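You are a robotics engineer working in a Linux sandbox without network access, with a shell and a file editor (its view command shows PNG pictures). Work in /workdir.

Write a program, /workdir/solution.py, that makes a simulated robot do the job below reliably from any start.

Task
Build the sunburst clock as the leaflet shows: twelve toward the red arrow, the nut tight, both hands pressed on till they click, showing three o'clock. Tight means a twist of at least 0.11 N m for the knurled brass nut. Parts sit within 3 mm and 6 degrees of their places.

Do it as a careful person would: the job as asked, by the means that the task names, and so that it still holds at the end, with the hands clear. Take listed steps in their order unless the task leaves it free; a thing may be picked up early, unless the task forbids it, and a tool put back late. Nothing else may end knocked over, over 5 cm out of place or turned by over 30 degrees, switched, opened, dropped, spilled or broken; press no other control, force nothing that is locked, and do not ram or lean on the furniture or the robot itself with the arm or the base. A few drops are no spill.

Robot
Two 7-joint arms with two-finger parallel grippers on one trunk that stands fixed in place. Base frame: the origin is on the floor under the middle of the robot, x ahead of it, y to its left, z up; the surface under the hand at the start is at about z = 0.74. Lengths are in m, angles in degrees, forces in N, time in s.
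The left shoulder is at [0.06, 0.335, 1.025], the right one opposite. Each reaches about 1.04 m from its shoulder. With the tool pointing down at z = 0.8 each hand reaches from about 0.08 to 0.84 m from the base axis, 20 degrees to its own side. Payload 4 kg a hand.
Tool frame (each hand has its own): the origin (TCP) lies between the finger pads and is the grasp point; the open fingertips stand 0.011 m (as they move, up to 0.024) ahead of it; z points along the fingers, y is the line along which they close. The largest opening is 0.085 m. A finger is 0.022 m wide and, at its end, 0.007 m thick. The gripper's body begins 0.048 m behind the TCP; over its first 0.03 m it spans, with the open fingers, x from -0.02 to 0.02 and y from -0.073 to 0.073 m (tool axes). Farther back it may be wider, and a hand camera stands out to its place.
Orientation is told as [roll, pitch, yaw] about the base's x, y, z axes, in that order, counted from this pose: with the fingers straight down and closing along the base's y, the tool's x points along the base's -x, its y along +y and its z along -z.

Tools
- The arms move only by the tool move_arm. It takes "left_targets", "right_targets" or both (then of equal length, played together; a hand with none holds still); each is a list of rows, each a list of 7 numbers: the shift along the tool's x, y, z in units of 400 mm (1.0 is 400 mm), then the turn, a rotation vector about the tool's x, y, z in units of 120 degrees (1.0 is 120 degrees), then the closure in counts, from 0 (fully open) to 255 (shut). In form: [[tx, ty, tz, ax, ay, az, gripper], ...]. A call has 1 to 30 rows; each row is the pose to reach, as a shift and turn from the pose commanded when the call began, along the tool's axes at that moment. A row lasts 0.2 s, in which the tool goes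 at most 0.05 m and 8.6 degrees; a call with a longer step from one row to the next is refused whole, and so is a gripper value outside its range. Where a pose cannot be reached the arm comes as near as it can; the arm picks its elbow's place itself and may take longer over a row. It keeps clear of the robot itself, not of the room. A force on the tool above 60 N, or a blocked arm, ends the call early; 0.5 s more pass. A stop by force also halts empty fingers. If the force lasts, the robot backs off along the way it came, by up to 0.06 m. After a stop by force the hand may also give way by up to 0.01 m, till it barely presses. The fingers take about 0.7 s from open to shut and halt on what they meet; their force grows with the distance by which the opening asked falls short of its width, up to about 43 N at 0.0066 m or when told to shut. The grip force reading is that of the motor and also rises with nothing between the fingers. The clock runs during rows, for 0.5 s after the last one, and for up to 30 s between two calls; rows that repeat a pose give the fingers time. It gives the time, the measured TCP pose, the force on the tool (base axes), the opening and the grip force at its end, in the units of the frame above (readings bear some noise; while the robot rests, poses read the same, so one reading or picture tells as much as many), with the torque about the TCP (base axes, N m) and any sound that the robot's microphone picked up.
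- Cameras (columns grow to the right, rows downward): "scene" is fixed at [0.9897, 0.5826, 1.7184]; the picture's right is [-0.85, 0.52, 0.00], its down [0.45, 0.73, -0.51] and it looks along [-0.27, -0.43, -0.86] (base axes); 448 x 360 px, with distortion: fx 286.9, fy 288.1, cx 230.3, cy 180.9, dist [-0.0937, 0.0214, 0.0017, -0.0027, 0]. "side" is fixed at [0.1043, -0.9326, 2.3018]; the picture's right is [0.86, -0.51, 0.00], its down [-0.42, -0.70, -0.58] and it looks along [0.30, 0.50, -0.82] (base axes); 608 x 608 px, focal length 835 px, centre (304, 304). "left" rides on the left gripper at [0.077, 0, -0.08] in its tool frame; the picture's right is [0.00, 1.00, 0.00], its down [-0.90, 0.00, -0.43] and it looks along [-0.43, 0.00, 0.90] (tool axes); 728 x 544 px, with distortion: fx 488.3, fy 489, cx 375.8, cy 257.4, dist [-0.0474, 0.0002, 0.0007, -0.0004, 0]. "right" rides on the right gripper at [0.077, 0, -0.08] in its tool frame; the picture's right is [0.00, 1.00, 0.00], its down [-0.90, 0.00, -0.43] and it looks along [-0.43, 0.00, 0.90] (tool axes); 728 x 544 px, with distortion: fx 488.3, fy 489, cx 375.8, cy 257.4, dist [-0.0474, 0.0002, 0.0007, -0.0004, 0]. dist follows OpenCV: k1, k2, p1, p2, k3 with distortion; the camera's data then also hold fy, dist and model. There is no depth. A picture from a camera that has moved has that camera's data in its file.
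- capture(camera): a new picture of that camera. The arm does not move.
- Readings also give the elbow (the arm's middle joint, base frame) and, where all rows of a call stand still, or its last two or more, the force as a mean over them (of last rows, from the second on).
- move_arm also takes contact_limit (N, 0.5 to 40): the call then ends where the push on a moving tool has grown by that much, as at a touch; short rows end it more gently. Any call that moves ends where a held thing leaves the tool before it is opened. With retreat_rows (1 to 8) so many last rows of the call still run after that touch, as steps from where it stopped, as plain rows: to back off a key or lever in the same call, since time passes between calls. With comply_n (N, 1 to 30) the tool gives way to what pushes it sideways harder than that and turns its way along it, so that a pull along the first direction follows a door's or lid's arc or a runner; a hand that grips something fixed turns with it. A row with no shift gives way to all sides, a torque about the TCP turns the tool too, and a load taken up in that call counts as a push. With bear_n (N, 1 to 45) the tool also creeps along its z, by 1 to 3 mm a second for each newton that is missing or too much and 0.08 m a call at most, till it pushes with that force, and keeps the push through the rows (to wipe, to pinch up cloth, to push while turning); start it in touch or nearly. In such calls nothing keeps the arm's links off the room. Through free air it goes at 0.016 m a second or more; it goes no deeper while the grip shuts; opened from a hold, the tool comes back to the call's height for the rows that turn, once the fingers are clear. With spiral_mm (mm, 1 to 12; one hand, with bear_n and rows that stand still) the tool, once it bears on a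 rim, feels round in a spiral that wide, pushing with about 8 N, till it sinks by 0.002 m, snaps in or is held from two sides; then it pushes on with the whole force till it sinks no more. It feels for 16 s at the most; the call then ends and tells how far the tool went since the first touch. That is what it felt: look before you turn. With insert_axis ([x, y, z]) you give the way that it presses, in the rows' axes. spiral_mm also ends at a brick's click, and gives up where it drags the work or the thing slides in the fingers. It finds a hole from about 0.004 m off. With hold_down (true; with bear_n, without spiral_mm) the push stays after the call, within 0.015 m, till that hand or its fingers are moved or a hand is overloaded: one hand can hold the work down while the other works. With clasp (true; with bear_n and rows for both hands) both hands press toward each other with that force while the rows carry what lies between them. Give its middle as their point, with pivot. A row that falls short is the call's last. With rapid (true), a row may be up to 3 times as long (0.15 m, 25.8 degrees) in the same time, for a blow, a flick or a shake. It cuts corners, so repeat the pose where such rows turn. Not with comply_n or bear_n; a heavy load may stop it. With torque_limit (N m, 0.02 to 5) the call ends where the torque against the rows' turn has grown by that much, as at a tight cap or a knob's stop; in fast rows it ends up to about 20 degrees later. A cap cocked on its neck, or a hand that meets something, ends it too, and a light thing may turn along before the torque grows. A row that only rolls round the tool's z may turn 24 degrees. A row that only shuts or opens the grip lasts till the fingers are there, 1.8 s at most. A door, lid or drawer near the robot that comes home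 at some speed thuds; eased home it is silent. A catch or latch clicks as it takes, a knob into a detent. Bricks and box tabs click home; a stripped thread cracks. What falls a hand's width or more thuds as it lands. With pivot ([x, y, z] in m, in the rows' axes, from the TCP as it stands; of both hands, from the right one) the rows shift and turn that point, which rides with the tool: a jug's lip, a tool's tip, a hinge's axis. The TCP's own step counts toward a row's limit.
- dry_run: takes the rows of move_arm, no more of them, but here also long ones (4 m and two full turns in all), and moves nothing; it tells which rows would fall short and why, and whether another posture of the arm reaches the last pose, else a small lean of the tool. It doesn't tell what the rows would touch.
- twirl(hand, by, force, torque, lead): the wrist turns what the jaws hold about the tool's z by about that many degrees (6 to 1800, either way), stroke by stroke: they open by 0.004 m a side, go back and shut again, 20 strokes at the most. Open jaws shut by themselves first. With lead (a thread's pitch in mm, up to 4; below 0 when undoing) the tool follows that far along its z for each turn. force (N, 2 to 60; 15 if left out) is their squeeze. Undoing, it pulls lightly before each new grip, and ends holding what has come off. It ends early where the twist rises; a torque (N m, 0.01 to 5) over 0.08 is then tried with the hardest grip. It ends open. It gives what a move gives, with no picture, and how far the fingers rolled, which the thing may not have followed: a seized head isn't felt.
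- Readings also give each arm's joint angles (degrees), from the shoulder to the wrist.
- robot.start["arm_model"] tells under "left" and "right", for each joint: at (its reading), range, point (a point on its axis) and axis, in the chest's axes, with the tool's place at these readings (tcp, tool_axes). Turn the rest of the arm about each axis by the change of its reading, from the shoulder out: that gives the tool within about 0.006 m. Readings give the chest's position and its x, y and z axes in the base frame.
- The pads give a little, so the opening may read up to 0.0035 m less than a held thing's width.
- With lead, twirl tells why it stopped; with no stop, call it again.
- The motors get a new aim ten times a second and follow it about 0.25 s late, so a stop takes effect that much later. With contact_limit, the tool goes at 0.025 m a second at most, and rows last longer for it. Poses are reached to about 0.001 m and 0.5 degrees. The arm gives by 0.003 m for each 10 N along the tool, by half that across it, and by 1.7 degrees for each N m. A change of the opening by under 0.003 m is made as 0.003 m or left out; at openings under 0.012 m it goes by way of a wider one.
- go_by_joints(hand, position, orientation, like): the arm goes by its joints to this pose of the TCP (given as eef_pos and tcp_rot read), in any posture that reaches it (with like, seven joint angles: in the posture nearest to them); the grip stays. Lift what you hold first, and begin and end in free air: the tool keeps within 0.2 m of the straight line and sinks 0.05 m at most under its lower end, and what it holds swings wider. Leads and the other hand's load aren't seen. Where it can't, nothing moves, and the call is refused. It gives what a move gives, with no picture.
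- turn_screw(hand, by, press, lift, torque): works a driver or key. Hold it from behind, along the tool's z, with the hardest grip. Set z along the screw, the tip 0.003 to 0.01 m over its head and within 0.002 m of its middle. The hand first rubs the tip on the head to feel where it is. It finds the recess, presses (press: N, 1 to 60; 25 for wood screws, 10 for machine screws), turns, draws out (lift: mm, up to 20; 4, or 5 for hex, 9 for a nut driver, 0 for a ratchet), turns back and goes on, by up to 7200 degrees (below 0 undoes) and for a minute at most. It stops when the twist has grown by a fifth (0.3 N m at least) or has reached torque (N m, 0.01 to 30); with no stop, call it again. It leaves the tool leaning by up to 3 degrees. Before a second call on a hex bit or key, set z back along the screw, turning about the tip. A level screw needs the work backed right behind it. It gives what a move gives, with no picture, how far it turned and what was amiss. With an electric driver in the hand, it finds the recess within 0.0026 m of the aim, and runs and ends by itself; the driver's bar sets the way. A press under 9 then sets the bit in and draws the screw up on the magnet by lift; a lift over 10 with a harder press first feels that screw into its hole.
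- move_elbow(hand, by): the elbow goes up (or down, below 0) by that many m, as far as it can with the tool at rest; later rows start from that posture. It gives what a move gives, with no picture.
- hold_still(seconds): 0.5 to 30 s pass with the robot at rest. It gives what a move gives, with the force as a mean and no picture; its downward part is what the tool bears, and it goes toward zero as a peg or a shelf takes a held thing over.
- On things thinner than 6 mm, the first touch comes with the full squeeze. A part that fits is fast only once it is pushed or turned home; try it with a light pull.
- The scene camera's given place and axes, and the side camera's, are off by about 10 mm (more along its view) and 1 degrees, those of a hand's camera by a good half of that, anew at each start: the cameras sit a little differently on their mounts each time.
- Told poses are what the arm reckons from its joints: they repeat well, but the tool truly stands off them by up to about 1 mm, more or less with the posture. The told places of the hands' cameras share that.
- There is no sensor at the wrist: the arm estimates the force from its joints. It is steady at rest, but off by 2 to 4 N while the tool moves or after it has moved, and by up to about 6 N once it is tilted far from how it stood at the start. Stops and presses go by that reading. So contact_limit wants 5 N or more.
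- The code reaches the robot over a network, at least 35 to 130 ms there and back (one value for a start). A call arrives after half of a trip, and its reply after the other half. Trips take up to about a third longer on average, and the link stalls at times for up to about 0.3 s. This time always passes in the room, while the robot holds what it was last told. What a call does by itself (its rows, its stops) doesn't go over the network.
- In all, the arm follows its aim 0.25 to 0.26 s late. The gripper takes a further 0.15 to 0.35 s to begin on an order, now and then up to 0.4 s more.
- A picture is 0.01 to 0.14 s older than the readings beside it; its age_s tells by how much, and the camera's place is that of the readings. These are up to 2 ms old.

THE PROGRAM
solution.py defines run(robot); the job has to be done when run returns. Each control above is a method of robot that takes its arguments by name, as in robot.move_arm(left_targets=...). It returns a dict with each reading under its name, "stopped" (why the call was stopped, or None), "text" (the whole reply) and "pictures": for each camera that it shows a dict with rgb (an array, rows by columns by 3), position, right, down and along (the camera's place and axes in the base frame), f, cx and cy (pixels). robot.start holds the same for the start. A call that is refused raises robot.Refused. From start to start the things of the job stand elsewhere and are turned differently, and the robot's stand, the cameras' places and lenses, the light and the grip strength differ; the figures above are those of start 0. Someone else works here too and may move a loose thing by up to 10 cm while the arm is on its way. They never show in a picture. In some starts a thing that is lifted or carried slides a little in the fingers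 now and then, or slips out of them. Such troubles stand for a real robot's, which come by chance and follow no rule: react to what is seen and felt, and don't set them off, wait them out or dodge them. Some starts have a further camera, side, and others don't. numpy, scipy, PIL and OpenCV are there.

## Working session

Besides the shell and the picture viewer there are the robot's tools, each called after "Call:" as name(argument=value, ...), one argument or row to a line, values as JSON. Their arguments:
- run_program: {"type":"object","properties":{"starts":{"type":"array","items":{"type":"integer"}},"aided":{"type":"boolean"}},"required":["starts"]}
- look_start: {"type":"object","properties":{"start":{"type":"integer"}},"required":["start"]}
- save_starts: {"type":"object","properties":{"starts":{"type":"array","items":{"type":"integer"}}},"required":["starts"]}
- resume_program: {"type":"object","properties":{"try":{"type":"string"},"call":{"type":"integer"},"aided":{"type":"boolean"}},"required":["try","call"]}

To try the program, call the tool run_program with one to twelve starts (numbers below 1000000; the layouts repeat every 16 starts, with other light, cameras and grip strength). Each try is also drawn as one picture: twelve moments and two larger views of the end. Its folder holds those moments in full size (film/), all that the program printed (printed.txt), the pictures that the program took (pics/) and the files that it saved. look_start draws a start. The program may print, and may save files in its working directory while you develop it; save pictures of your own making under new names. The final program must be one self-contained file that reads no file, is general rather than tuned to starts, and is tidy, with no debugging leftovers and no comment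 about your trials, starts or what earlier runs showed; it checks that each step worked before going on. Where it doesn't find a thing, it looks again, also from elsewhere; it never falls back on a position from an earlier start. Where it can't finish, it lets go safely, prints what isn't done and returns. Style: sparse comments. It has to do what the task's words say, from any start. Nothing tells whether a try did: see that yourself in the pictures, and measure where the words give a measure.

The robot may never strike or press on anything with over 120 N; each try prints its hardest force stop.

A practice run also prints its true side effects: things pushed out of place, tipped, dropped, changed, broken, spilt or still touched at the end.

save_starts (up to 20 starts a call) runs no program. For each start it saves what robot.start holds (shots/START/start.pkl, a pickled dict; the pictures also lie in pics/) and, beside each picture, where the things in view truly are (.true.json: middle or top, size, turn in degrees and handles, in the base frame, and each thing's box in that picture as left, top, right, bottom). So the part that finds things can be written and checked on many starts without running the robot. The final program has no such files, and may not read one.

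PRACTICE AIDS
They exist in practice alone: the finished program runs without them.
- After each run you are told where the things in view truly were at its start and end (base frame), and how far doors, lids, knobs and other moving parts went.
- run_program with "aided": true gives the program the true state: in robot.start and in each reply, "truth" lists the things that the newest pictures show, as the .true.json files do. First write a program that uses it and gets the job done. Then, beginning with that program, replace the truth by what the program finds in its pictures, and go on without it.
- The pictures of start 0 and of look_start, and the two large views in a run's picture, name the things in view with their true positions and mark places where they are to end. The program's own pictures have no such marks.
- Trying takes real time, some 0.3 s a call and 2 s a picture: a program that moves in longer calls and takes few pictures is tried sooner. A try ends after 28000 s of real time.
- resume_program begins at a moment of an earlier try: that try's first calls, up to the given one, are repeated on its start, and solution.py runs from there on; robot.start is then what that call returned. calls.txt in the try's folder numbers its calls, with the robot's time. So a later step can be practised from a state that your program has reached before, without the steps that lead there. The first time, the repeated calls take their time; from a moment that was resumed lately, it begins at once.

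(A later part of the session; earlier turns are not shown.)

View /workdir/runs/074_start70014/film.png

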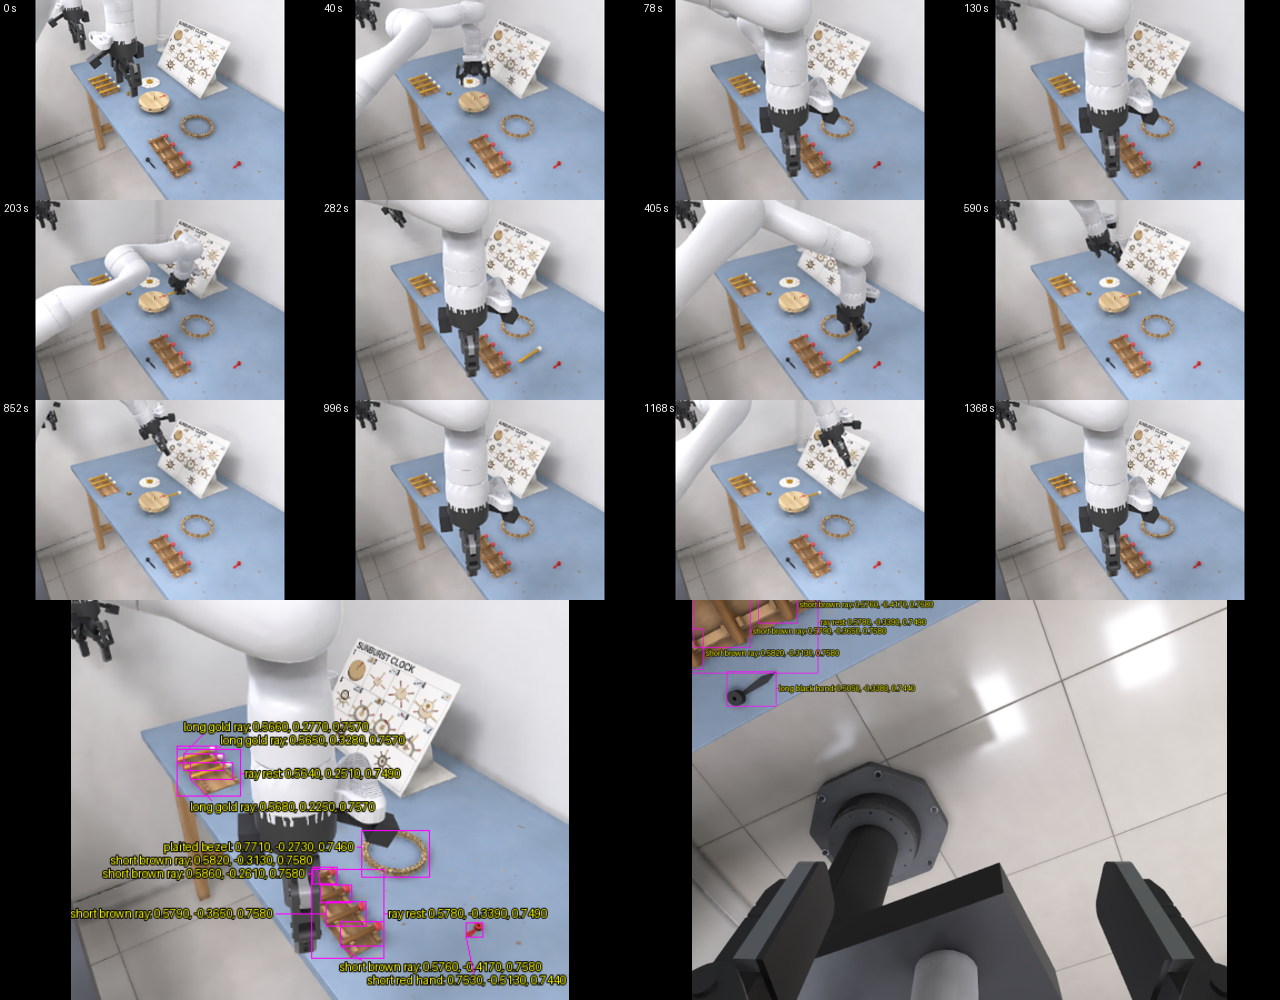

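View /workdir/runs/074_start70001/film.png

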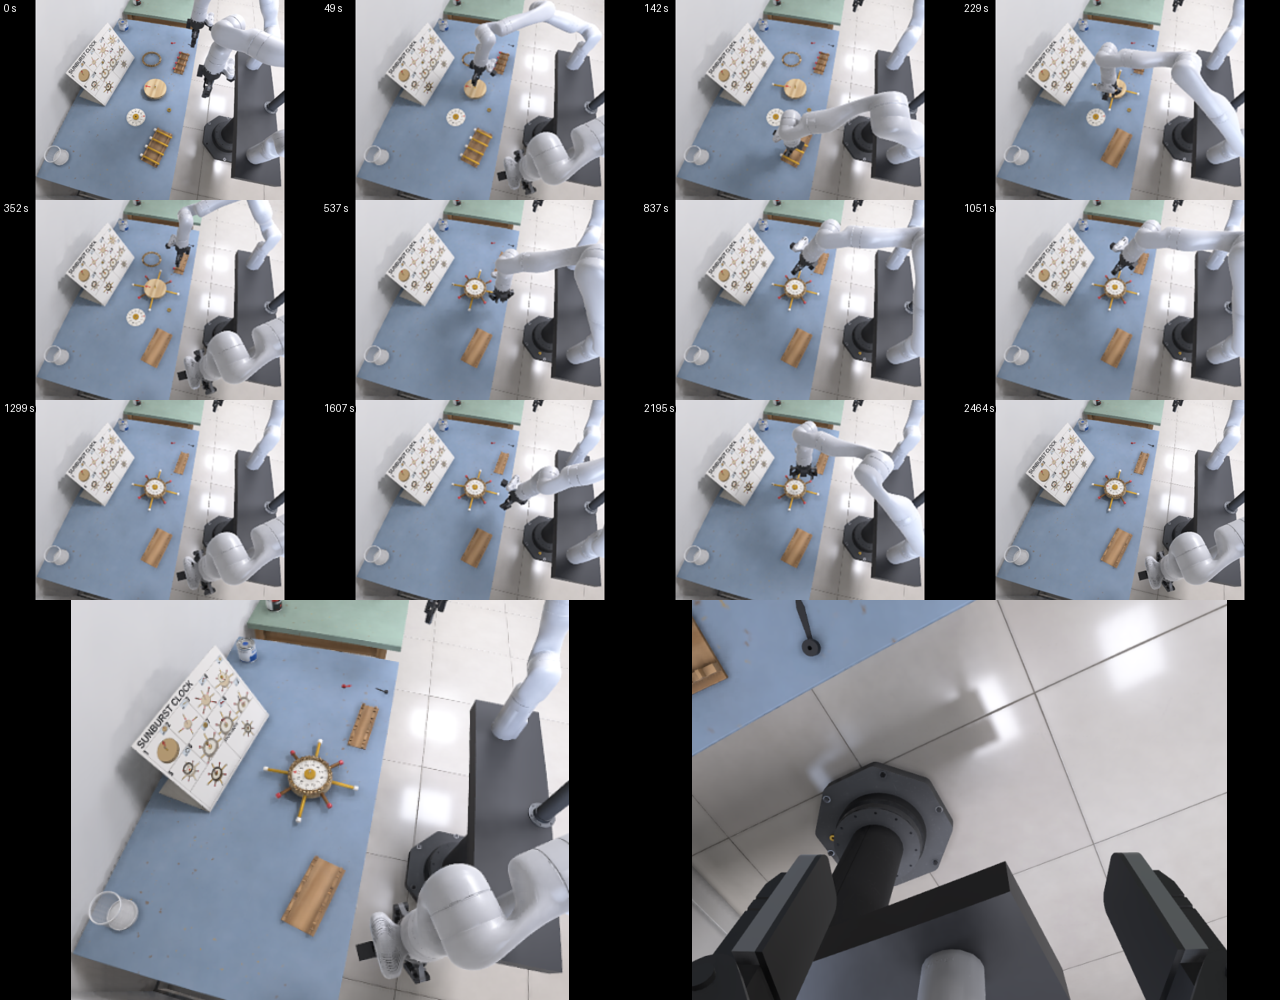

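```bash
cd /workdir; sed -n 1,420p src/e_job.py
```

```text
# ---------------------------------------------------------------- handling

# x, ys, distance, yaw
OVERVIEWS = (728, (420, 130), 480, 0), (610, (470, 260, 50), 380, -25), (830, (470, 260, 50), 400, 25)
# distance, turn, pitch
CLOSE_VIEWS = (260, -100, 0), (260, 0, 25), (260, 100, 0)
HUB_VIEWS = (300, 0, 25), (185, -140, 0), (260, -70, 10), (185, 0, 25), (260, 70, 10), (185, 140, 0)
SAG = 0.3  # how far a part may droop in the fingers, for each millimetre that it juts out


class Moved(Exception):
    """A part lies elsewhere than was planned for."""


class Missed(Trouble):
    """The fingers did not close on the part."""


class Plan:
    def __init__(self, cost=np.inf, thing=None, arm=None, grasp=None, opening=None, goal=None):
        self.cost, self.thing, self.arm, self.grasp, self.opening, self.goal = cost, thing, arm, grasp, opening, goal


class Worker(Bench):
    """Looks at things, takes them up and sets them down."""

    def __init__(self, robot):
        super().__init__()
        self.link = Link(robot)
        self.arms = [Arm(self.link, 'left'), Arm(self.link, 'right')]
        self.seen_by = None

    def nearest(self, point):
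        return min(self.arms, key=lambda arm: norm(point - arm.shoulder))

    def use(self, arm):
        for other in self.arms:
            if other is not arm and not other.parked:
                self.travel(other, other.rest_pose)
                other.raise_elbow()
                other.parked = True

    def travel(self, arm, goal, settle=0):
        """Up, across and down; a held part stays low, an empty hand clears everything."""
        start = arm.tool
        points = hand_points(arm.opening)
        level = self.table + 125
        if arm.held:
            part = place(arm.hold, arm.held.points())
            part[:, 2] += SAG * norm(part[:, :2], axis=1)
            points = np.vstack([points, part])
            level = min(start[2, 3], goal[2, 3])
        relief = self.relief(arm.held, ground=self.backdrop())
        for _ in range(30):
            up, over = [arm.reachable(raised(T, level - T[2, 3])) if T[2, 3] < level else T for T in (start, goal)]
            if relief.clearance(np.array([up, *arm.path(up, over, 8)]), points, 10).min() > 7:
                break
            level += 6
        if up is not start:
            arm.go(up, step=25)
        if over is not goal:
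            arm.go(over)
        arm.go(goal, settle=settle)

    def look_at(self, arm, target, distance, yaw, pitch=25):
        self.use(arm)
        self.travel(arm, arm.aim(CAMERA + distance * SIGHT, target, yaw, pitch), settle=3)
        arm.grip(OPEN)
        return arm.look()

    def tour(self, stops):
        """The views from those of the stops that can be reached."""
        views = []
        for stop in stops:
            with suppress(Trouble):
                views.append(self.look_at(*stop))
        return views

    def overview(self, x, ys, distance, yaw):
        return self.tour((arm, (x, y * arm.side, self.table), distance, yaw * arm.side) for arm in self.arms for y in ys)

    def prepare(self):
        """Finds the hub, sets the cameras right by it, and finds the parts."""
        views = []
        for places in OVERVIEWS:
            views += self.overview(*places)
            hubs = [found for view in views for found in view.search('hub', self.table + HUB_HEIGHT)]
            if hubs:
                break
        else:
            raise Trouble('the hub was not found')
        self.hub = Thing('hub', max(hubs, key=lambda found: found[0])[1])
        close = self.circle(at(self.hub.T), HUB_VIEWS, self.arms[::-1])
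        if len(close) < 9:
            raise Trouble('the hub could not be seen from enough sides')
        self.hub.T = calibrate(close, self.hub.T)
        self.cradle = at(self.hub.T)
        self.table = self.cradle[2] - HUB_HEIGHT
        self.survey(views)

    def survey(self, views=()):
        for k, places in enumerate(OVERVIEWS):
            if k or not views:
                views = [*views, *self.overview(*places)]
            self.take_stock(views)
            self.look_closer()
            if not any(map(self.lacking, KIT)):
                break
        else:
            self.ghosts = []

    def circle(self, point, stops, arms):
        return self.tour((arm, point, distance, bearing(point - arm.shoulder) + turn, pitch)
                         for arm in arms for distance, turn, pitch in stops)

    def look_closer(self):
        """A part that fell may lie on or under something, where one view cannot tell its place."""
        for kind in sorted(self.taken):
            for thing in self.lying(kind):
                if kind in HANDS or self.near_others(thing, 30) and not (kind in HALF and self.in_slot(thing.T)):
                    self.loose.remove(thing)
                    self.loose.append(self.seek(kind, at(thing.T)) or thing)
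            if self.lacking(kind) and (thing := self.seek(kind)):
                self.loose.append(thing)

    def seek(self, kind, *points):
        """Looks for a part from three sides: at these points, where parts have slipped, and on the clock."""
        for point in [*points, *[point for arm in self.arms for point in arm.slips[-1:]], at(self.hub.T)]:
            point = np.array([*point[:2], self.table + 20])
            if thing := self.find_fallen(self.circle(point, CLOSE_VIEWS, [self.nearest(point)]), kind, point):
                return thing

    def glance(self, arm, turn=0):
        return self.check_clock(self.look_at(arm, at(self.hub.T), 330, bearing(at(self.hub.T) - arm.shoulder) + turn))

    def inspect(self, arm):
        self.seen_by = None
        missing = self.glance(arm)
        if missing:
            missing &= self.glance(arm, 40 * arm.side)
        for key in missing:
            del self.fitted[key]
        self.fast -= missing
        self.seen_by = arm

    def choose(self, thing, goals, extra, approach, relief=None, best=None):
        """The easiest way to take the thing to one of the goals, coming from the approach's side."""
        best = best or Plan()
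        relief = relief or self.relief(thing)
        G, base = GRASPS['face down' if thing.face_down else thing.kind]
        width = WIDTH[thing.kind]
        picks, puts = thing.T @ G, goals[:, None] @ G
        holding = hand_points(width, width + 9)
        for arm in self.arms:
            cost = base + arm.strain(raised(picks, 20)) + extra[:, None]
            cost = cost + np.maximum(arm.strain(puts), arm.strain(moved(puts, approach)))
            used = cost.min(0) < best.cost
            room = np.zeros((2, len(G)))
            for k, (gap, fine) in enumerate(((18, 0), (9, 2))):
                room[k, used] = fine + relief.crowding(picks[used], hand_points(width, width + gap))
            cost += room.min(0)
            order = np.argsort(cost, None)
            for first in range(0, len(order), 150):
                i, j = np.unravel_index(order[first:first + 150], cost.shape)
                if not cost[i[0], j[0]] < best.cost:
                    break
                total = cost[i, j] + np.maximum(*[relief.crowding(moved(puts[i, j], share * np.array(approach)), holding)
                                                  for share in (0, 0.8)])
                k = total.argmin()
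                if total[k] < best.cost:
                    best = Plan(total[k], thing, arm, G[j[k]], width + (18, 9)[room[:, j[k]].argmin()], goals[i[k]])
        return best

    def free_places(self, thing):
        """Poses for a thing on the bare table outside the sunburst, with a cost for far or cramped ones."""
        free = np.uint8(self.bare & (self.relief(thing).z < self.table + 0.5))
        cv2.circle(free, [int(v) for v in (at(self.hub.T)[:2] - Relief.CORNER)[::-1]], 165, 0, -1)
        room = cv2.distanceTransform(free, cv2.DIST_L2, 5)[::15, ::15]
        size = norm(thing.points()[:, :2], axis=1).max()
        spots = np.argwhere(room > size + 8) * 15 + Relief.CORNER
        if not len(spots):
            raise Trouble('there is no room to set a part down')
        remote = np.min([norm(spots - arm.shoulder[:2], axis=1) for arm in self.arms], 0)
        cost = (sum(norm(spots - at(T)[:2], axis=1) for T in (thing.T, self.hub.T)) / 30 + np.maximum(remote - 700, 0) / 8
                + np.maximum(size + 40 - room[room > size + 8], 0) / 3)
        chosen = []
        for k in np.argsort(cost):
            if len(chosen) < 24 and all(norm(spots[k] - spots[chosen], axis=1) > 50):
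                chosen.append(k)
        return pose(*spots[chosen].T, self.level(thing.kind), yaw_of(thing.T)), cost[chosen]

    def reach_for(self, plan):
        """Brings the open fingers round a part; a loose one gets a last look first."""
        thing, arm = plan.thing, plan.arm
        self.use(arm)
        arm.raise_elbow()
        planned = thing.T @ plan.grasp
        self.travel(arm, arm.reachable(raised(planned, 75)), settle=3)
        if thing in self.loose and not thing.caught:
            arm.grip(max(plan.opening, 50))
            if not (self.find_again(arm.look(), thing, 25)
                    or self.find_again(self.look_at(arm, at(thing.T), 280, heading(planned)), thing, 115)):
                self.ghosts.append(thing)
                raise Trouble(f'a part is not where it was ({NAMES[thing.kind]})')
        T = thing.T @ plan.grasp
        if norm(at(T) - at(planned)) > 6 or abs(wrap(heading(T) - heading(planned))) > 12:
            raise Moved()
        arm.grip(plan.opening)
        self.lower(arm, T)
        return T

    def lower(self, arm, T):
        if norm((at(arm.tool) - at(T))[:2]) > 10:
            self.travel(arm, arm.reachable(raised(T, 75)))
        arm.go(arm.reachable(raised(T, 28), 5))
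        for height in (8, 0):
            arm.move(raised(T, height), step=5, contact_limit=8)
            if arm.tool[2, 3] > T[2, 3] + height + 2.5:
                raise Trouble('the fingers met something on the way down')

    def take(self, plan):
        thing, arm = plan.thing, plan.arm
        T = self.reach_for(plan)
        arm.grip(0)
        if abs(arm.opening - WIDTH[thing.kind]) > 2.5:
            raise Missed(f'the grip missed ({NAMES[thing.kind]})')
        arm.held = thing
        arm.hold = moved(inv(plan.grasp), at(inv(arm.tool) @ T) * (1, 0, 1))
        self.taken.add(thing.kind)
        if thing in self.loose:
            self.loose.remove(thing)
        if thing.caught and thing.T[2, 3] < self.level(thing.kind) + 1:
            self.draw_out(arm)

    def draw_out(self, arm):
        """Slides the held part over the table, the shortest way out from under whatever hangs over it."""
        relief, thing, start = self.relief(), arm.held, raised(arm.tool, 1)
        ways = shifts(range(1, 160, 5))
        free = relief.clearance(ways @ start, hand_points(arm.opening), 1) > 0
        free = np.logical_and.accumulate(free.reshape(-1, 24)).ravel()
        for way in ways[free & (relief.clearance(ways @ thing.T, thing.points(), 4) > -4)][:1]:
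            arm.move(way @ start, step=8, contact_limit=10)

    def carry(self, arm, goal):
        """Takes the held part to a pose in free air, and sees how it lies in the fingers there."""
        self.travel(arm, arm.reachable(goal @ inv(arm.hold), 5), settle=3)
        if arm.held.kind != 'bezel' and not arm.held.caught:  # the ring centres itself between the pads
            hold = self.find_held(arm.look(), arm.held.kind, arm.hold)
            if hold is None:
                raise Trouble(f'a part slid in the fingers ({NAMES[arm.held.kind]})')
            arm.hold = hold

    def let_go(self, arm):
        thing, arm.held = arm.held, None
        thing.T = arm.tool @ arm.hold
        arm.grip(WIDTH[thing.kind] + 9)
        arm.rise(30)
        return thing

    def put_aside(self, thing, key, onward):
        """Moves a part that is meant for the key's place to where onward(thing) costs the least."""
        start, relief, plan = thing.T, self.relief(thing), Plan()
        turn = wrap(yaw_of(self.home(key)) - yaw_of(start))
        for spot, cost in zip(*self.free_places(thing)):
            for T in spot @ pose(yaw=[turn, turn / 2, 0] if thing.kind in (*HALF, *HANDS) else [0]):
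                cost_there = cost + 30 * (norm(at(T) - at(start)) < 40 and abs(wrap(yaw_of(T) - yaw_of(start))) < 20)
                way = self.choose(thing, T[None], np.array([cost_there]), (0, 0, 15), relief)
                if way.cost < plan.cost:
                    thing.T = T
                    way.cost += min(onward(thing), 80)
                    thing.T = start
                    plan = min(plan, way, key=lambda plan: plan.cost)
        if not plan.arm and thing.caught:
            return self.drag(thing)
        if not plan.arm:
            self.ghosts.append(thing)
            raise Trouble(f'a part is out of reach ({NAMES[thing.kind]})')
        self.take(plan)
        self.carry(plan.arm, raised(plan.goal, 12))
        plan.arm.move(raised(plan.goal, -1.5) @ inv(plan.arm.hold), step=4, contact_limit=6)
        self.loose.append(self.let_go(plan.arm))

    def turn_over(self, thing):
        """Tips a hand that lies face down past the upright and lets it go just over the table."""
        spots, cost = self.free_places(thing)
        height, yaw = grid((22, 26, 30), range(0, 360, 30))
        goals = spots[:8, None] @ pose(0, 0, height, yaw, 0, -116)
        plan = self.choose(thing, goals.reshape(-1, 4, 4), (cost[:8, None] + height).ravel(), (0, 0, 15))
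        if not plan.arm:  # it goes best from an open place, with the blade crosswise
            return self.put_aside(thing, 'red', lambda part: 80 * abs(cos(yaw_of(part.T))))
        self.take(plan)
        self.carry(plan.arm, raised(plan.goal, 15))
        plan.arm.move(plan.goal @ inv(plan.arm.hold), step=4, contact_limit=8)
        self.let_go(plan.arm)

    def drag(self, thing):
        """Draws a part that cannot be gripped into the open, with the shut fingertips on its top."""
        relief, points = self.relief(thing), thing.points()
        spots = np.unique(np.round(place(thing.T, points)[:, :2] / 5), axis=0) * 5
        tips = (pose(*spots.T)[:, None] @ pose(yaw=np.arange(0, 360, 20)) @ DOWN).reshape(-1, 4, 4)
        tips[:, 2, 3] -= Relief([thing], 0).clearance(tips, box((-9, 9), (-5, 5), (tip_z(0),) * 2, 2), 0)
        tips = tips[np.isfinite(relief.crowding(tips, hand_points(0)))]
        ways = shifts((12, 25, 45, 70))
        room = sum(relief.clearance(ways @ thing.T, points, margin) > -4 for margin in (2, 10, 20, 30))
        for way in ways[np.argsort(norm(at(ways), axis=1) / 50 - room)]:
            stages = [moved(tips, at(way) * share) for share in np.linspace(0, 1, 6)]
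            free = np.all([relief.clearance(stage, hand_points(0), 2) > 0 for stage in stages], 0)
            for arm in self.arms:
                cost = arm.strain(tips) + arm.strain(way @ tips) + norm(at(tips) - at(thing.T), axis=1) / 5
                if np.isfinite(cost[free]).any():
                    T = tips[free][cost[free].argmin()]
                    self.use(arm)
                    self.travel(arm, arm.reachable(raised(T, 75)))
                    arm.grip(0)
                    self.lower(arm, raised(T, 2))
                    arm.bear(6, 5)
                    arm.move(way @ arm.tool, step=4)
                    return arm.rise(45)
        raise Trouble(f'a part is stuck ({NAMES[thing.kind]})')

    def put_away(self, arm):
        """Lays the held part on a free place, however it may hang in the fingers."""
        thing = arm.held
        poses, cost = self.free_places(thing)
        T = arm.reachable(poses[np.argmin(cost + arm.strain(poses @ inv(arm.hold)))] @ inv(arm.hold))
        slant = np.array([0, 0, 60]) + 50 * thing.T[:3, 0] * (thing.kind in HALF)  # so that a drooping cap needn't slide
        arm.rise(max(self.table + 140 - arm.tool[2, 3], 5))
        arm.go(arm.reachable(moved(T, slant + (0, 0, self.table + 80 - T[2, 3]))))
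        arm.go(arm.reachable(moved(T, slant)))
        for _ in range(2):
            arm.move(T, step=5, contact_limit=7)
        self.let_go(arm)

    def free_hands(self):
        for arm in self.arms:
            if arm.held and arm.held not in self.fitted.values():
                with suppress(Trouble):
                    self.put_away(arm)
            if arm.held or arm.tool[2, 3] < self.table + 125:
                arm.held = None
                arm.ease_off()
                arm.grip(np.clip(arm.opening + 9, 20, OPEN))
                arm.rise(45)


# ---------------------------------------------------------------- the job

TORQUE = 0.15  # N m; the margin over 0.11 covers the error of the arm's reading
PIN_GAP = 7.5  # between the fingertips that press a hand
STANDOFF = 6   # of a ray from its hole, as it comes down
PROBES = pose(0, (0, 0, 0, 3.5, -3.5), (0, 3.5, -3.5, 0, 0))  # a ray that turned in the fingers points a little off
LANE = 179     # from the shaft to the leaflet's foot, for a long ray to get by


class Job(Worker):
    """Each step does one piece of work per call, and tells when nothing is left for it to do."""

    def __init__(self, robot):
        super().__init__(robot)
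        self.pushed = []   # a ray that still seems to stand out after a push hangs differently in its hole
        self.thread = 6.3  # turns that are sure to bring the nut down

    def make_room(self):
        rays = [Thing(kind, self.home(hole)) for hole, kind in RAY_FOR.items() if hole not in self.fitted]
        near = self.beneath(rays, 14)
        for thing in self.loose:
            if thing.kind in SEAT and rays:
                if thing in near or self.plan_part(thing).cost < 30 < self.plan_part(thing, rays).cost:
                    self.put_aside(thing, thing.kind, lambda part: self.plan_part(part, rays).cost)
                    return False
        return True

    def clear_lane(self):
        """Where the leaflet stands in the far ray's way, it is eased back a little with the shut fingertips."""
        lane = max((self.hub.T @ pose(yaw=hole, z=-HUB_HEIGHT) for hole in HOLES['long']), key=lambda T: T[0, 0])
        arm = self.nearest(at(lane))

        def measure():
            self.note_bare(self.look_at(arm, at(lane @ pose(110)), 300, yaw_of(lane)))
            return self.bare_length(lane)

        if self.bare_length(lane) < LANE and 100 < (gap := measure()) < LANE:
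            start, end = max(gap - 15, 98), min(gap + 42, LANE) + 3
            way = place(lane, np.array([(start, 0, 90), (start, 0, 12), (end, 0, 12), (start, 0, 27), (start, 0, 90)]))
            over, low, pushed, *back = [arm.aim(np.array([0, 0, tip_z(0)]), point, yaw_of(lane)) for point in way]
            self.travel(arm, over)
            arm.grip(0)
            for T in (low, pushed):
                arm.move(T, step=5, contact_limit=12)
            for T in back:
                arm.go(T, step=15)
            measure()
            self.inspect(arm)

    def add_rays(self, kind):
        for hole in HOLES[kind]:
            if hole in self.fitted and (hole not in self.fast or self.misfit(hole)[0, 3] > 1 + 2 * self.pushed.count(hole)):
                self.push_home(hole)
                return False
        plans = {hole: self.plan_ray(self.lying(kind), hole) for hole in HOLES[kind] if hole not in self.fitted}
        possible = [hole for hole in plans if plans[hole].arm]
        if possible:
            hole = max(possible, key=lambda hole: plans[hole].cost)
            self.insert(plans[hole], hole)
        elif plans and not self.lying(kind):
            raise Trouble(f'a part was not found ({NAMES[kind]})')
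        elif plans and self.make_room():
            in_way = self.beneath([Thing(kind, self.home(hole)) for hole in plans], 4)
            self.shift_ray(min(in_way or self.lying(kind), key=lambda ray: norm(at(ray.T) - at(self.hub.T))))
        return not plans

    def shift_ray(self, ray):
        hole = next(hole for hole in HOLES[ray.kind] if hole not in self.fitted)
        self.put_aside(ray, hole, lambda ray: self.plan_ray([ray], hole).cost)

    def plan_ray(self, rays, hole):
        home = self.home(hole)
        roll, short = grid(range(-45, 46, 5), (0, 6, 11))
```

```bash
cd /workdir; sed -n 420,800p src/e_job.py
```

```text
        roll, short = grid(range(-45, 46, 5), (0, 6, 11))
        out = home[:3, 0] * (HOLE_DEPTH + STANDOFF)
        best, way = Plan(), np.array([home, moved(home, out)])
        in_way = {*self.beneath([Thing(RAY_FOR[hole], home)], 4)}
        for ray in sorted(rays, key=lambda t: norm(at(t.T) - at(home))):
            if in_way <= {ray} and self.relief(ray, self.hub).clearance(way, ray.points(), 2).min() > 0.5:
                # Rays that the sunburst will stand over go first.
                delay = min(norm(place(ray.T, ray.points()) - at(self.hub.T), axis=1).min(), 230) / 12
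                cost = delay + np.minimum(short, 1) * 5 + short / 2
                best = self.choose(ray, home @ pose(short, roll=roll), cost, out, best=best)
        return best

    def insert(self, plan, hole):
        arm = plan.arm
        in_hole = inv(self.home(hole)) @ plan.goal
        if self.seen_by is not arm:
            self.inspect(arm)
        self.take(plan)
        depth = HOLE_DEPTH - in_hole[0, 3]
        mouth = self.home(hole) @ in_hole @ pose(depth)
        self.carry(arm, raised(mouth @ pose(STANDOFF), 14))
        front = mouth @ pose(STANDOFF) @ inv(arm.hold)
        arm.move(front, step=5, contact_limit=8)
        if norm(at(arm.tool) - at(front)) > 3:
            raise Trouble('a ray met something in front of its hole')
        used, self.used = self.used, self.used | {hole}
        found = next((T for T in mouth @ PROBES if self.enter(arm, T)), None)
        if found is None:
            self.used = used
            raise Trouble('a ray missed its hole')
        self.fitted[hole] = arm.held
        arm.move(found @ pose(-depth - 3) @ inv(arm.hold), step=4, settle=1)
        if depth > HOLE_DEPTH - 1:
            self.fast.add(hole)
        self.let_go(arm)
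        self.inspect(arm)
        self.expect(hole)

    def enter(self, arm, mouth):
        """Tries the held ray's tip in a hole, and draws it back if it meets the wood."""
        out, forces = mouth[:3, 0], []
        front, near, inside = mouth @ pose([STANDOFF, 1, -7]) @ inv(arm.hold)
        for T in (near, inside):
            arm.move(T, step=3, settle=2)
            forces.append(arm.read('contact_force') @ out)
        if forces[1] - forces[0] < 3.5 or (at(arm.tool) - at(inside)) @ out < 2.5:
            return True
        arm.go(front, step=5, settle=1)

    def expect(self, key):
        if key not in self.fitted:
            raise Trouble(f'a part did not stay in its place ({NAMES[RAY_FOR.get(key, key)]})')

    def push_home(self, hole):
        out = max(self.misfit(hole)[0, 3] + 1.5, 0)
        inward = -self.home(hole)[:3, 0]
        ray = Thing(RAY_FOR[hole], self.home(hole) @ pose(out))
        plan = self.choose(ray, self.home(hole)[None], np.zeros(1), (0, 0, 0), self.relief(self.fitted[hole]))
        if not plan.arm:
            raise Trouble('a ray cannot be pushed home')
        self.fitted[hole] = ray
        try:
            self.take(plan)
        except Missed:
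            del self.fitted[hole]
            self.used.discard(hole)
            self.fast.discard(hole)
            raise
        plan.arm.move(moved(plan.arm.tool, (out + 3.5) * inward), step=3, settle=1)
        self.fast.add(hole)
        self.pushed.append(hole)
        self.let_go(plan.arm)
        self.inspect(plan.arm)

    def plan_part(self, thing, more=()):
        turns = np.zeros(1) if thing.kind in HANDS else np.arange(-180, 180, 15)  # a hand may snap fast at once
        extra = np.minimum(np.abs(turns), 1) * 2 + np.abs(turns) / 90 if thing.kind in POINTS_TO else 0 * turns
        relief = self.relief(thing, more=more)
        above = 20 if thing.kind == 'bezel' else PIN_TOP + 4 - LOOSE[thing.kind]
        return self.choose(thing, self.home(thing.kind) @ pose(yaw=turns), extra, (0, 0, above), relief)

    def put_on(self, kind):
        if not self.lying(kind):
            raise Trouble(f'a part was not found ({NAMES[kind]})')
        thing = self.lying(kind)[0]
        plan = self.plan_part(thing)
        if plan.cost > 40:
            self.put_aside(thing, kind, lambda part: self.plan_part(part).cost)
            return
        arm = plan.arm
        turn = inv(self.home(kind)) @ plan.goal
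        if self.seen_by is not arm:
            self.inspect(arm)
        self.take(plan)
        self.seat(arm, self.home(kind) @ turn)

    def seat(self, arm, goal):
        kind = arm.held.kind
        above = 12 if kind == 'bezel' else PIN_TOP + 2 - LOOSE[kind]
        self.carry(arm, raised(goal, above + 12))
        T = goal @ inv(arm.hold)
        for height in (8, 4, 0):  # each short descent takes out what the joints' friction left of the last
            arm.move(raised(T, above + height), step=5, settle=1)
        for width in (2, 2, 4, 4):
            arm.move(raised(T, -1.5), step=4, contact_limit=5)
            if self.clicked(kind) or arm.tool[2, 3] < T[2, 3] + 2:
                break
            arm.bear(9, 3, spiral_mm=width)
            T = moved(T, (at(arm.tool) - at(T)) * (1, 1, 0))
        else:
            raise Trouble(f'a part did not go on ({NAMES[kind]})')
        self.fitted[kind] = arm.held
        self.let_go(arm)
        self.inspect(arm)
        self.expect(kind)

    def turn(self, kind):
        """Grips a part on the shaft and turns it toward its place, as far as one grip allows."""
        thing, error = self.fitted[kind], -yaw_of(self.misfit(kind))
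        shares = np.array([1, 1 / 2, 1 / 3, 1 / 4] if abs(error) > 30 else [1])
        thing.T = self.home(kind) @ pose(yaw=-error)
        plan = self.choose(thing, thing.T @ pose(yaw=error * shares), 3 / shares, (0, 0, 0))
        if not plan.arm:
            raise Trouble(f'a part cannot be turned ({NAMES[kind]})')
        arm = plan.arm
        self.take(plan)
        twist = wrap(heading(arm.tool) - bearing(arm.to_wrist(arm.tool)))
        by = wrap(twist + yaw_of(plan.goal) - yaw_of(thing.T)) - twist
        parts = int(abs(by) / 200) + 1
        for _ in range(parts):
            steps = arm.arc(at(thing.T), by / parts, int(abs(by) / parts / 8) + 1)
            arm.play(steps + steps[-1:])
        self.let_go(arm)
        self.clicked(kind)
        self.inspect(arm)

    def add_dial(self):
        if 'dial' not in self.fitted:
            self.put_on('dial')
        elif abs(yaw_of(self.misfit('dial'))) > 2 and 'nut' not in self.fitted:
            self.turn('dial')
        else:
            return True

    def add_bezel(self):
        if 'bezel' not in self.fitted:
            self.put_on('bezel')
        elif norm(at(self.misfit('bezel'))) > 2.5:
            bezel = self.fitted['bezel']
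            plan = self.plan_part(bezel)
            if not plan.arm:
                raise Trouble('the bezel cannot be set right')
            self.take(plan)
            del self.fitted['bezel']
            self.seat(plan.arm, plan.goal)
        else:
            return True

    def add_nut(self):
        askew = abs(yaw_of(self.misfit('dial'))) > 4 and 'red' not in self.fitted
        if self.lying('nut'):
            self.put_on('nut')
        elif askew and 'nut' in self.fast:
            self.loosen()
        elif askew:
            self.turn('dial')
        elif 'nut' not in self.fast:
            self.screw()
        else:
            return True

    def plan_strokes(self, nut):
        """The most upright grip from which an arm can turn the nut, and how far a stroke goes."""
        for pitch, stroke in [(0, 276)] + [(p, s) for p in (3, 5, 8, 12, 16, 20, 25) for s in (96, 72)]:
            for arm in sorted(self.arms, key=lambda arm: norm(at(nut.T) - arm.shoulder)):
                turns = bearing(at(nut.T) - arm.shoulder) - yaw_of(nut.T) + np.array([0.5, 0, -0.5]) * stroke
                G = raised(boss_grasp('nut', turns, pitch), 1.5)  # clear of the dial, which would turn along
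                if np.isfinite(arm.strain(nut.T @ G)).all():
                    return Plan(0, nut, arm, G[0], 38, nut.T), stroke
        raise Trouble('the nut is out of reach')

    def grip_nut(self):
        """Feels for the nut with the fingertips at the height of its seat; tells the arm and its stroke."""
        nut = self.fitted['nut'] = Thing('nut', self.hub.T @ pose(z=SEAT['nut']))
        plan, stroke = self.plan_strokes(nut)
        if self.seen_by is not plan.arm:
            self.inspect(plan.arm)
        self.reach_for(plan)
        plan.arm.grip(0)
        if abs(plan.arm.opening - WIDTH['nut']) > 2.5:
            del self.fitted['nut']
            raise Trouble('the nut is not on the shaft')
        return plan.arm, stroke

    def screw(self):
        arm, stroke = self.grip_nut()
        for turns in (self.thread, 1.5, 1.5, 1.5):
            for _ in range(int(np.ceil(turns * 360 / stroke))):
                self.spin(arm, -stroke)
            self.twist(arm, -30, 0.4)  # the fingers slip before this
            if self.twist(arm, -30, TORQUE) and self.twist(arm, -30, TORQUE):
                self.fast.add('nut')
                break
        arm.rise(30)
        self.inspect(arm)

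    def loosen(self):
        arm, _ = self.grip_nut()
        for _ in range(4):
            self.twist(arm, 30, 0.6)
        self.fast.discard('nut')
        self.thread = 0.7
        arm.rise(30)
        self.inspect(arm)

    def spin(self, arm, by):
        """One stroke with a light grip, which slips once the nut is down."""
        start, steps = arm.tool, arm.arc(at(self.hub.T), by, 12)
        light, free = counts(WIDTH['nut'] - 4), counts(WIDTH['nut'] + 9)
        if stopped := arm.play([STILL, *steps, steps[-1], steps[-1], *steps[-2::-1], STILL], [light] * 14 + [free] * 13):
            arm.play([STILL], [free])
            if 'left the tool' not in stopped:
                raise Trouble('the nut could not be turned')
            arm.go(start)

    def twist(self, arm, by, torque):
        """One stroke with the hardest grip; tells whether the nut withstood that torque."""
        start = arm.tool
        arm.grip(0)
        stopped = arm.play(arm.arc(at(self.hub.T), by, 10), torque_limit=torque)
        arm.grip(WIDTH['nut'] + 9)
        arm.go(start)
        return bool(stopped)

    def clicked(self, kind):
        """Tells whether a hand is fast, going by the last sound that it made."""
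        if self.link.sound and kind in HANDS:
            (self.fast.add if self.link.sound == 'snap' else self.fast.discard)(kind)
        self.link.sound = None
        return kind in self.fast

    def add_hand(self, kind):
        if kind not in self.fitted:
            self.put_on(kind)
        elif kind == 'red' and 'black' in self.fitted:
            return True
        elif abs(yaw_of(self.misfit(kind))) > (4 if kind in self.fast else 2.5):
            self.turn(kind)
        elif not self.clicked(kind):
            self.press(kind)
        else:
            return True

    def press(self, kind):
        """Presses a hand home with the fingertips, one on each side of the pin."""
        turn, pitch = grid(range(0, 360, 15), (0, 3, 6, 9, 12, 16, 20, 25))
        G = fingers_at(8, turn, pitch, PIN_GAP, 9 * (pitch > 0))
        poses = self.home(kind) @ G
        # A loaded arm creeps outward, so the gap between the fingertips should run that way.
        costs = np.array([arm.strain(poses) + pitch / 2 + 2 * (arm is not self.seen_by)
                          + 3 * np.abs(sin(heading(poses) - bearing(arm.to_wrist(poses)))) for arm in self.arms])
        if np.isinf(costs.min()):
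            raise Trouble('the shaft is out of reach')
        i, j = np.unravel_index(costs.argmin(), costs.shape)
        arm = self.arms[i]
        if self.seen_by is not arm:
            self.inspect(arm)
        T = self.home(kind) @ G[j]
        self.travel(arm, arm.reachable(raised(T, 40)))
        arm.grip(PIN_GAP)
        self.lower(arm, raised(T, 2))
        for force in (26, 38):
            arm.bear(force, 10)
            if self.clicked(kind):
                break
        arm.ease_off()
        arm.grip(30)  # once they touch the pin, the fingers shut on it
        arm.rise(25)
        self.inspect(arm)
        if kind not in self.fast:
            raise Trouble(f'a hand did not click ({NAMES[kind]})')

    def right_hub(self):
        """A hub that was tipped stays on its cradle's edge; the pads set its shaft upright and feel it back in."""
        arm, area = self.nearest(self.cradle), [(c - 100, c + 100) for c in self.cradle[:2]]
        for _ in range(4):
            hub = locate(self.circle(self.cradle, CLOSE_VIEWS, [arm]), 'hub', self.table, (), area)
            if hub is None or tilt(hub) < 6:
                return
            turn, pitch = grid(range(0, 360, 15), range(0, 26, 5))
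            poses = moved(fingers_at(16, turn, pitch, 8, 0), self.cradle)
            T = poses[np.argmin(arm.strain(poses) + 20 * np.abs(cos(turn - bearing(hub[:3, 2]))))]
            self.travel(arm, arm.reachable(raised(T, 50)))
            arm.grip(60)
            arm.move(T, step=5, contact_limit=8)
            arm.grip(0)
            arm.move(raised(T, 8), step=4, settle=1)
            arm.bear(9, 3, spiral_mm=4)
            arm.ease_off()
            arm.grip(30)
            arm.rise(40)
        raise Trouble('the hub is not back in its cradle')

    def recover(self):
        """After a mishap: finds everything again and lays what is caught back on the bare table."""
        self.free_hands()
        arm = self.seen_by or self.arms[0]
        for _ in range(4):
            self.glance(arm)  # a fitted part that it lacks may only be hidden under a fallen one
            self.survey()
            caught = [thing for thing in self.loose if thing.caught]
            if not caught:
                if 'dial' not in self.fitted:
                    self.right_hub()
                return self.inspect(arm)
            thing = max(caught, key=lambda thing: thing.T[2, 3])
            if thing.kind in HALF:
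                self.shift_ray(thing)
            elif thing.face_down:
                self.turn_over(thing)
            else:
                self.put_aside(thing, thing.kind, lambda part: self.plan_part(part).cost)
        raise Trouble('a fallen part is not free yet')

    def assemble(self):
        return (self.add_rays('long') and self.add_rays('short') and self.add_dial() and self.add_bezel()
                and self.add_nut() and self.add_hand('red') and self.add_hand('black'))

    def work(self, step):
        """Repeats a step till nothing is left for it to do, for as long as there is headway."""
        effort, upset = Counter(), False
        while effort[stage := len(self.fitted) + len(self.fast)] < 24:
            effort[stage] += 1 + upset
            try:
                if upset:
                    self.recover()
                    upset = False
                if step():
                    return
            except Moved:
                pass
            except Trouble as trouble:
                upset = True
                print('Trying again:', trouble)
        raise Trouble('there is no headway')

    def build(self):
        self.prepare()
        self.work(self.make_room)
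        with suppress(Trouble):
            self.clear_lane()
        self.free_hands()
        self.work(self.assemble)

    def undone(self):
        faults = []
        for key in [*RAY_FOR, *SEAT]:
            name = NAMES[RAY_FOR.get(key, key)]
            if key not in self.fitted:
                faults.append(f'{name}: not in place')
            elif key not in self.fast and key not in ('dial', 'bezel'):
                faults.append(f'{name}: not home')
            elif key in POINTS_TO and abs(yaw_of(self.misfit(key))) > 6:
                faults.append(f'{name}: turned wrong')
        return list(dict.fromkeys(faults))


def run(robot):
    job = Job(robot)
    try:
        job.build()
    except Exception as trouble:
        print('Stopped:', trouble)
    with suppress(Trouble):
        job.free_hands()
    with suppress(Trouble):
        job.use(None)
    faults = job.undone()
    print('Not done: ' + '; '.join(faults) if faults else 'The clock is built.')
```

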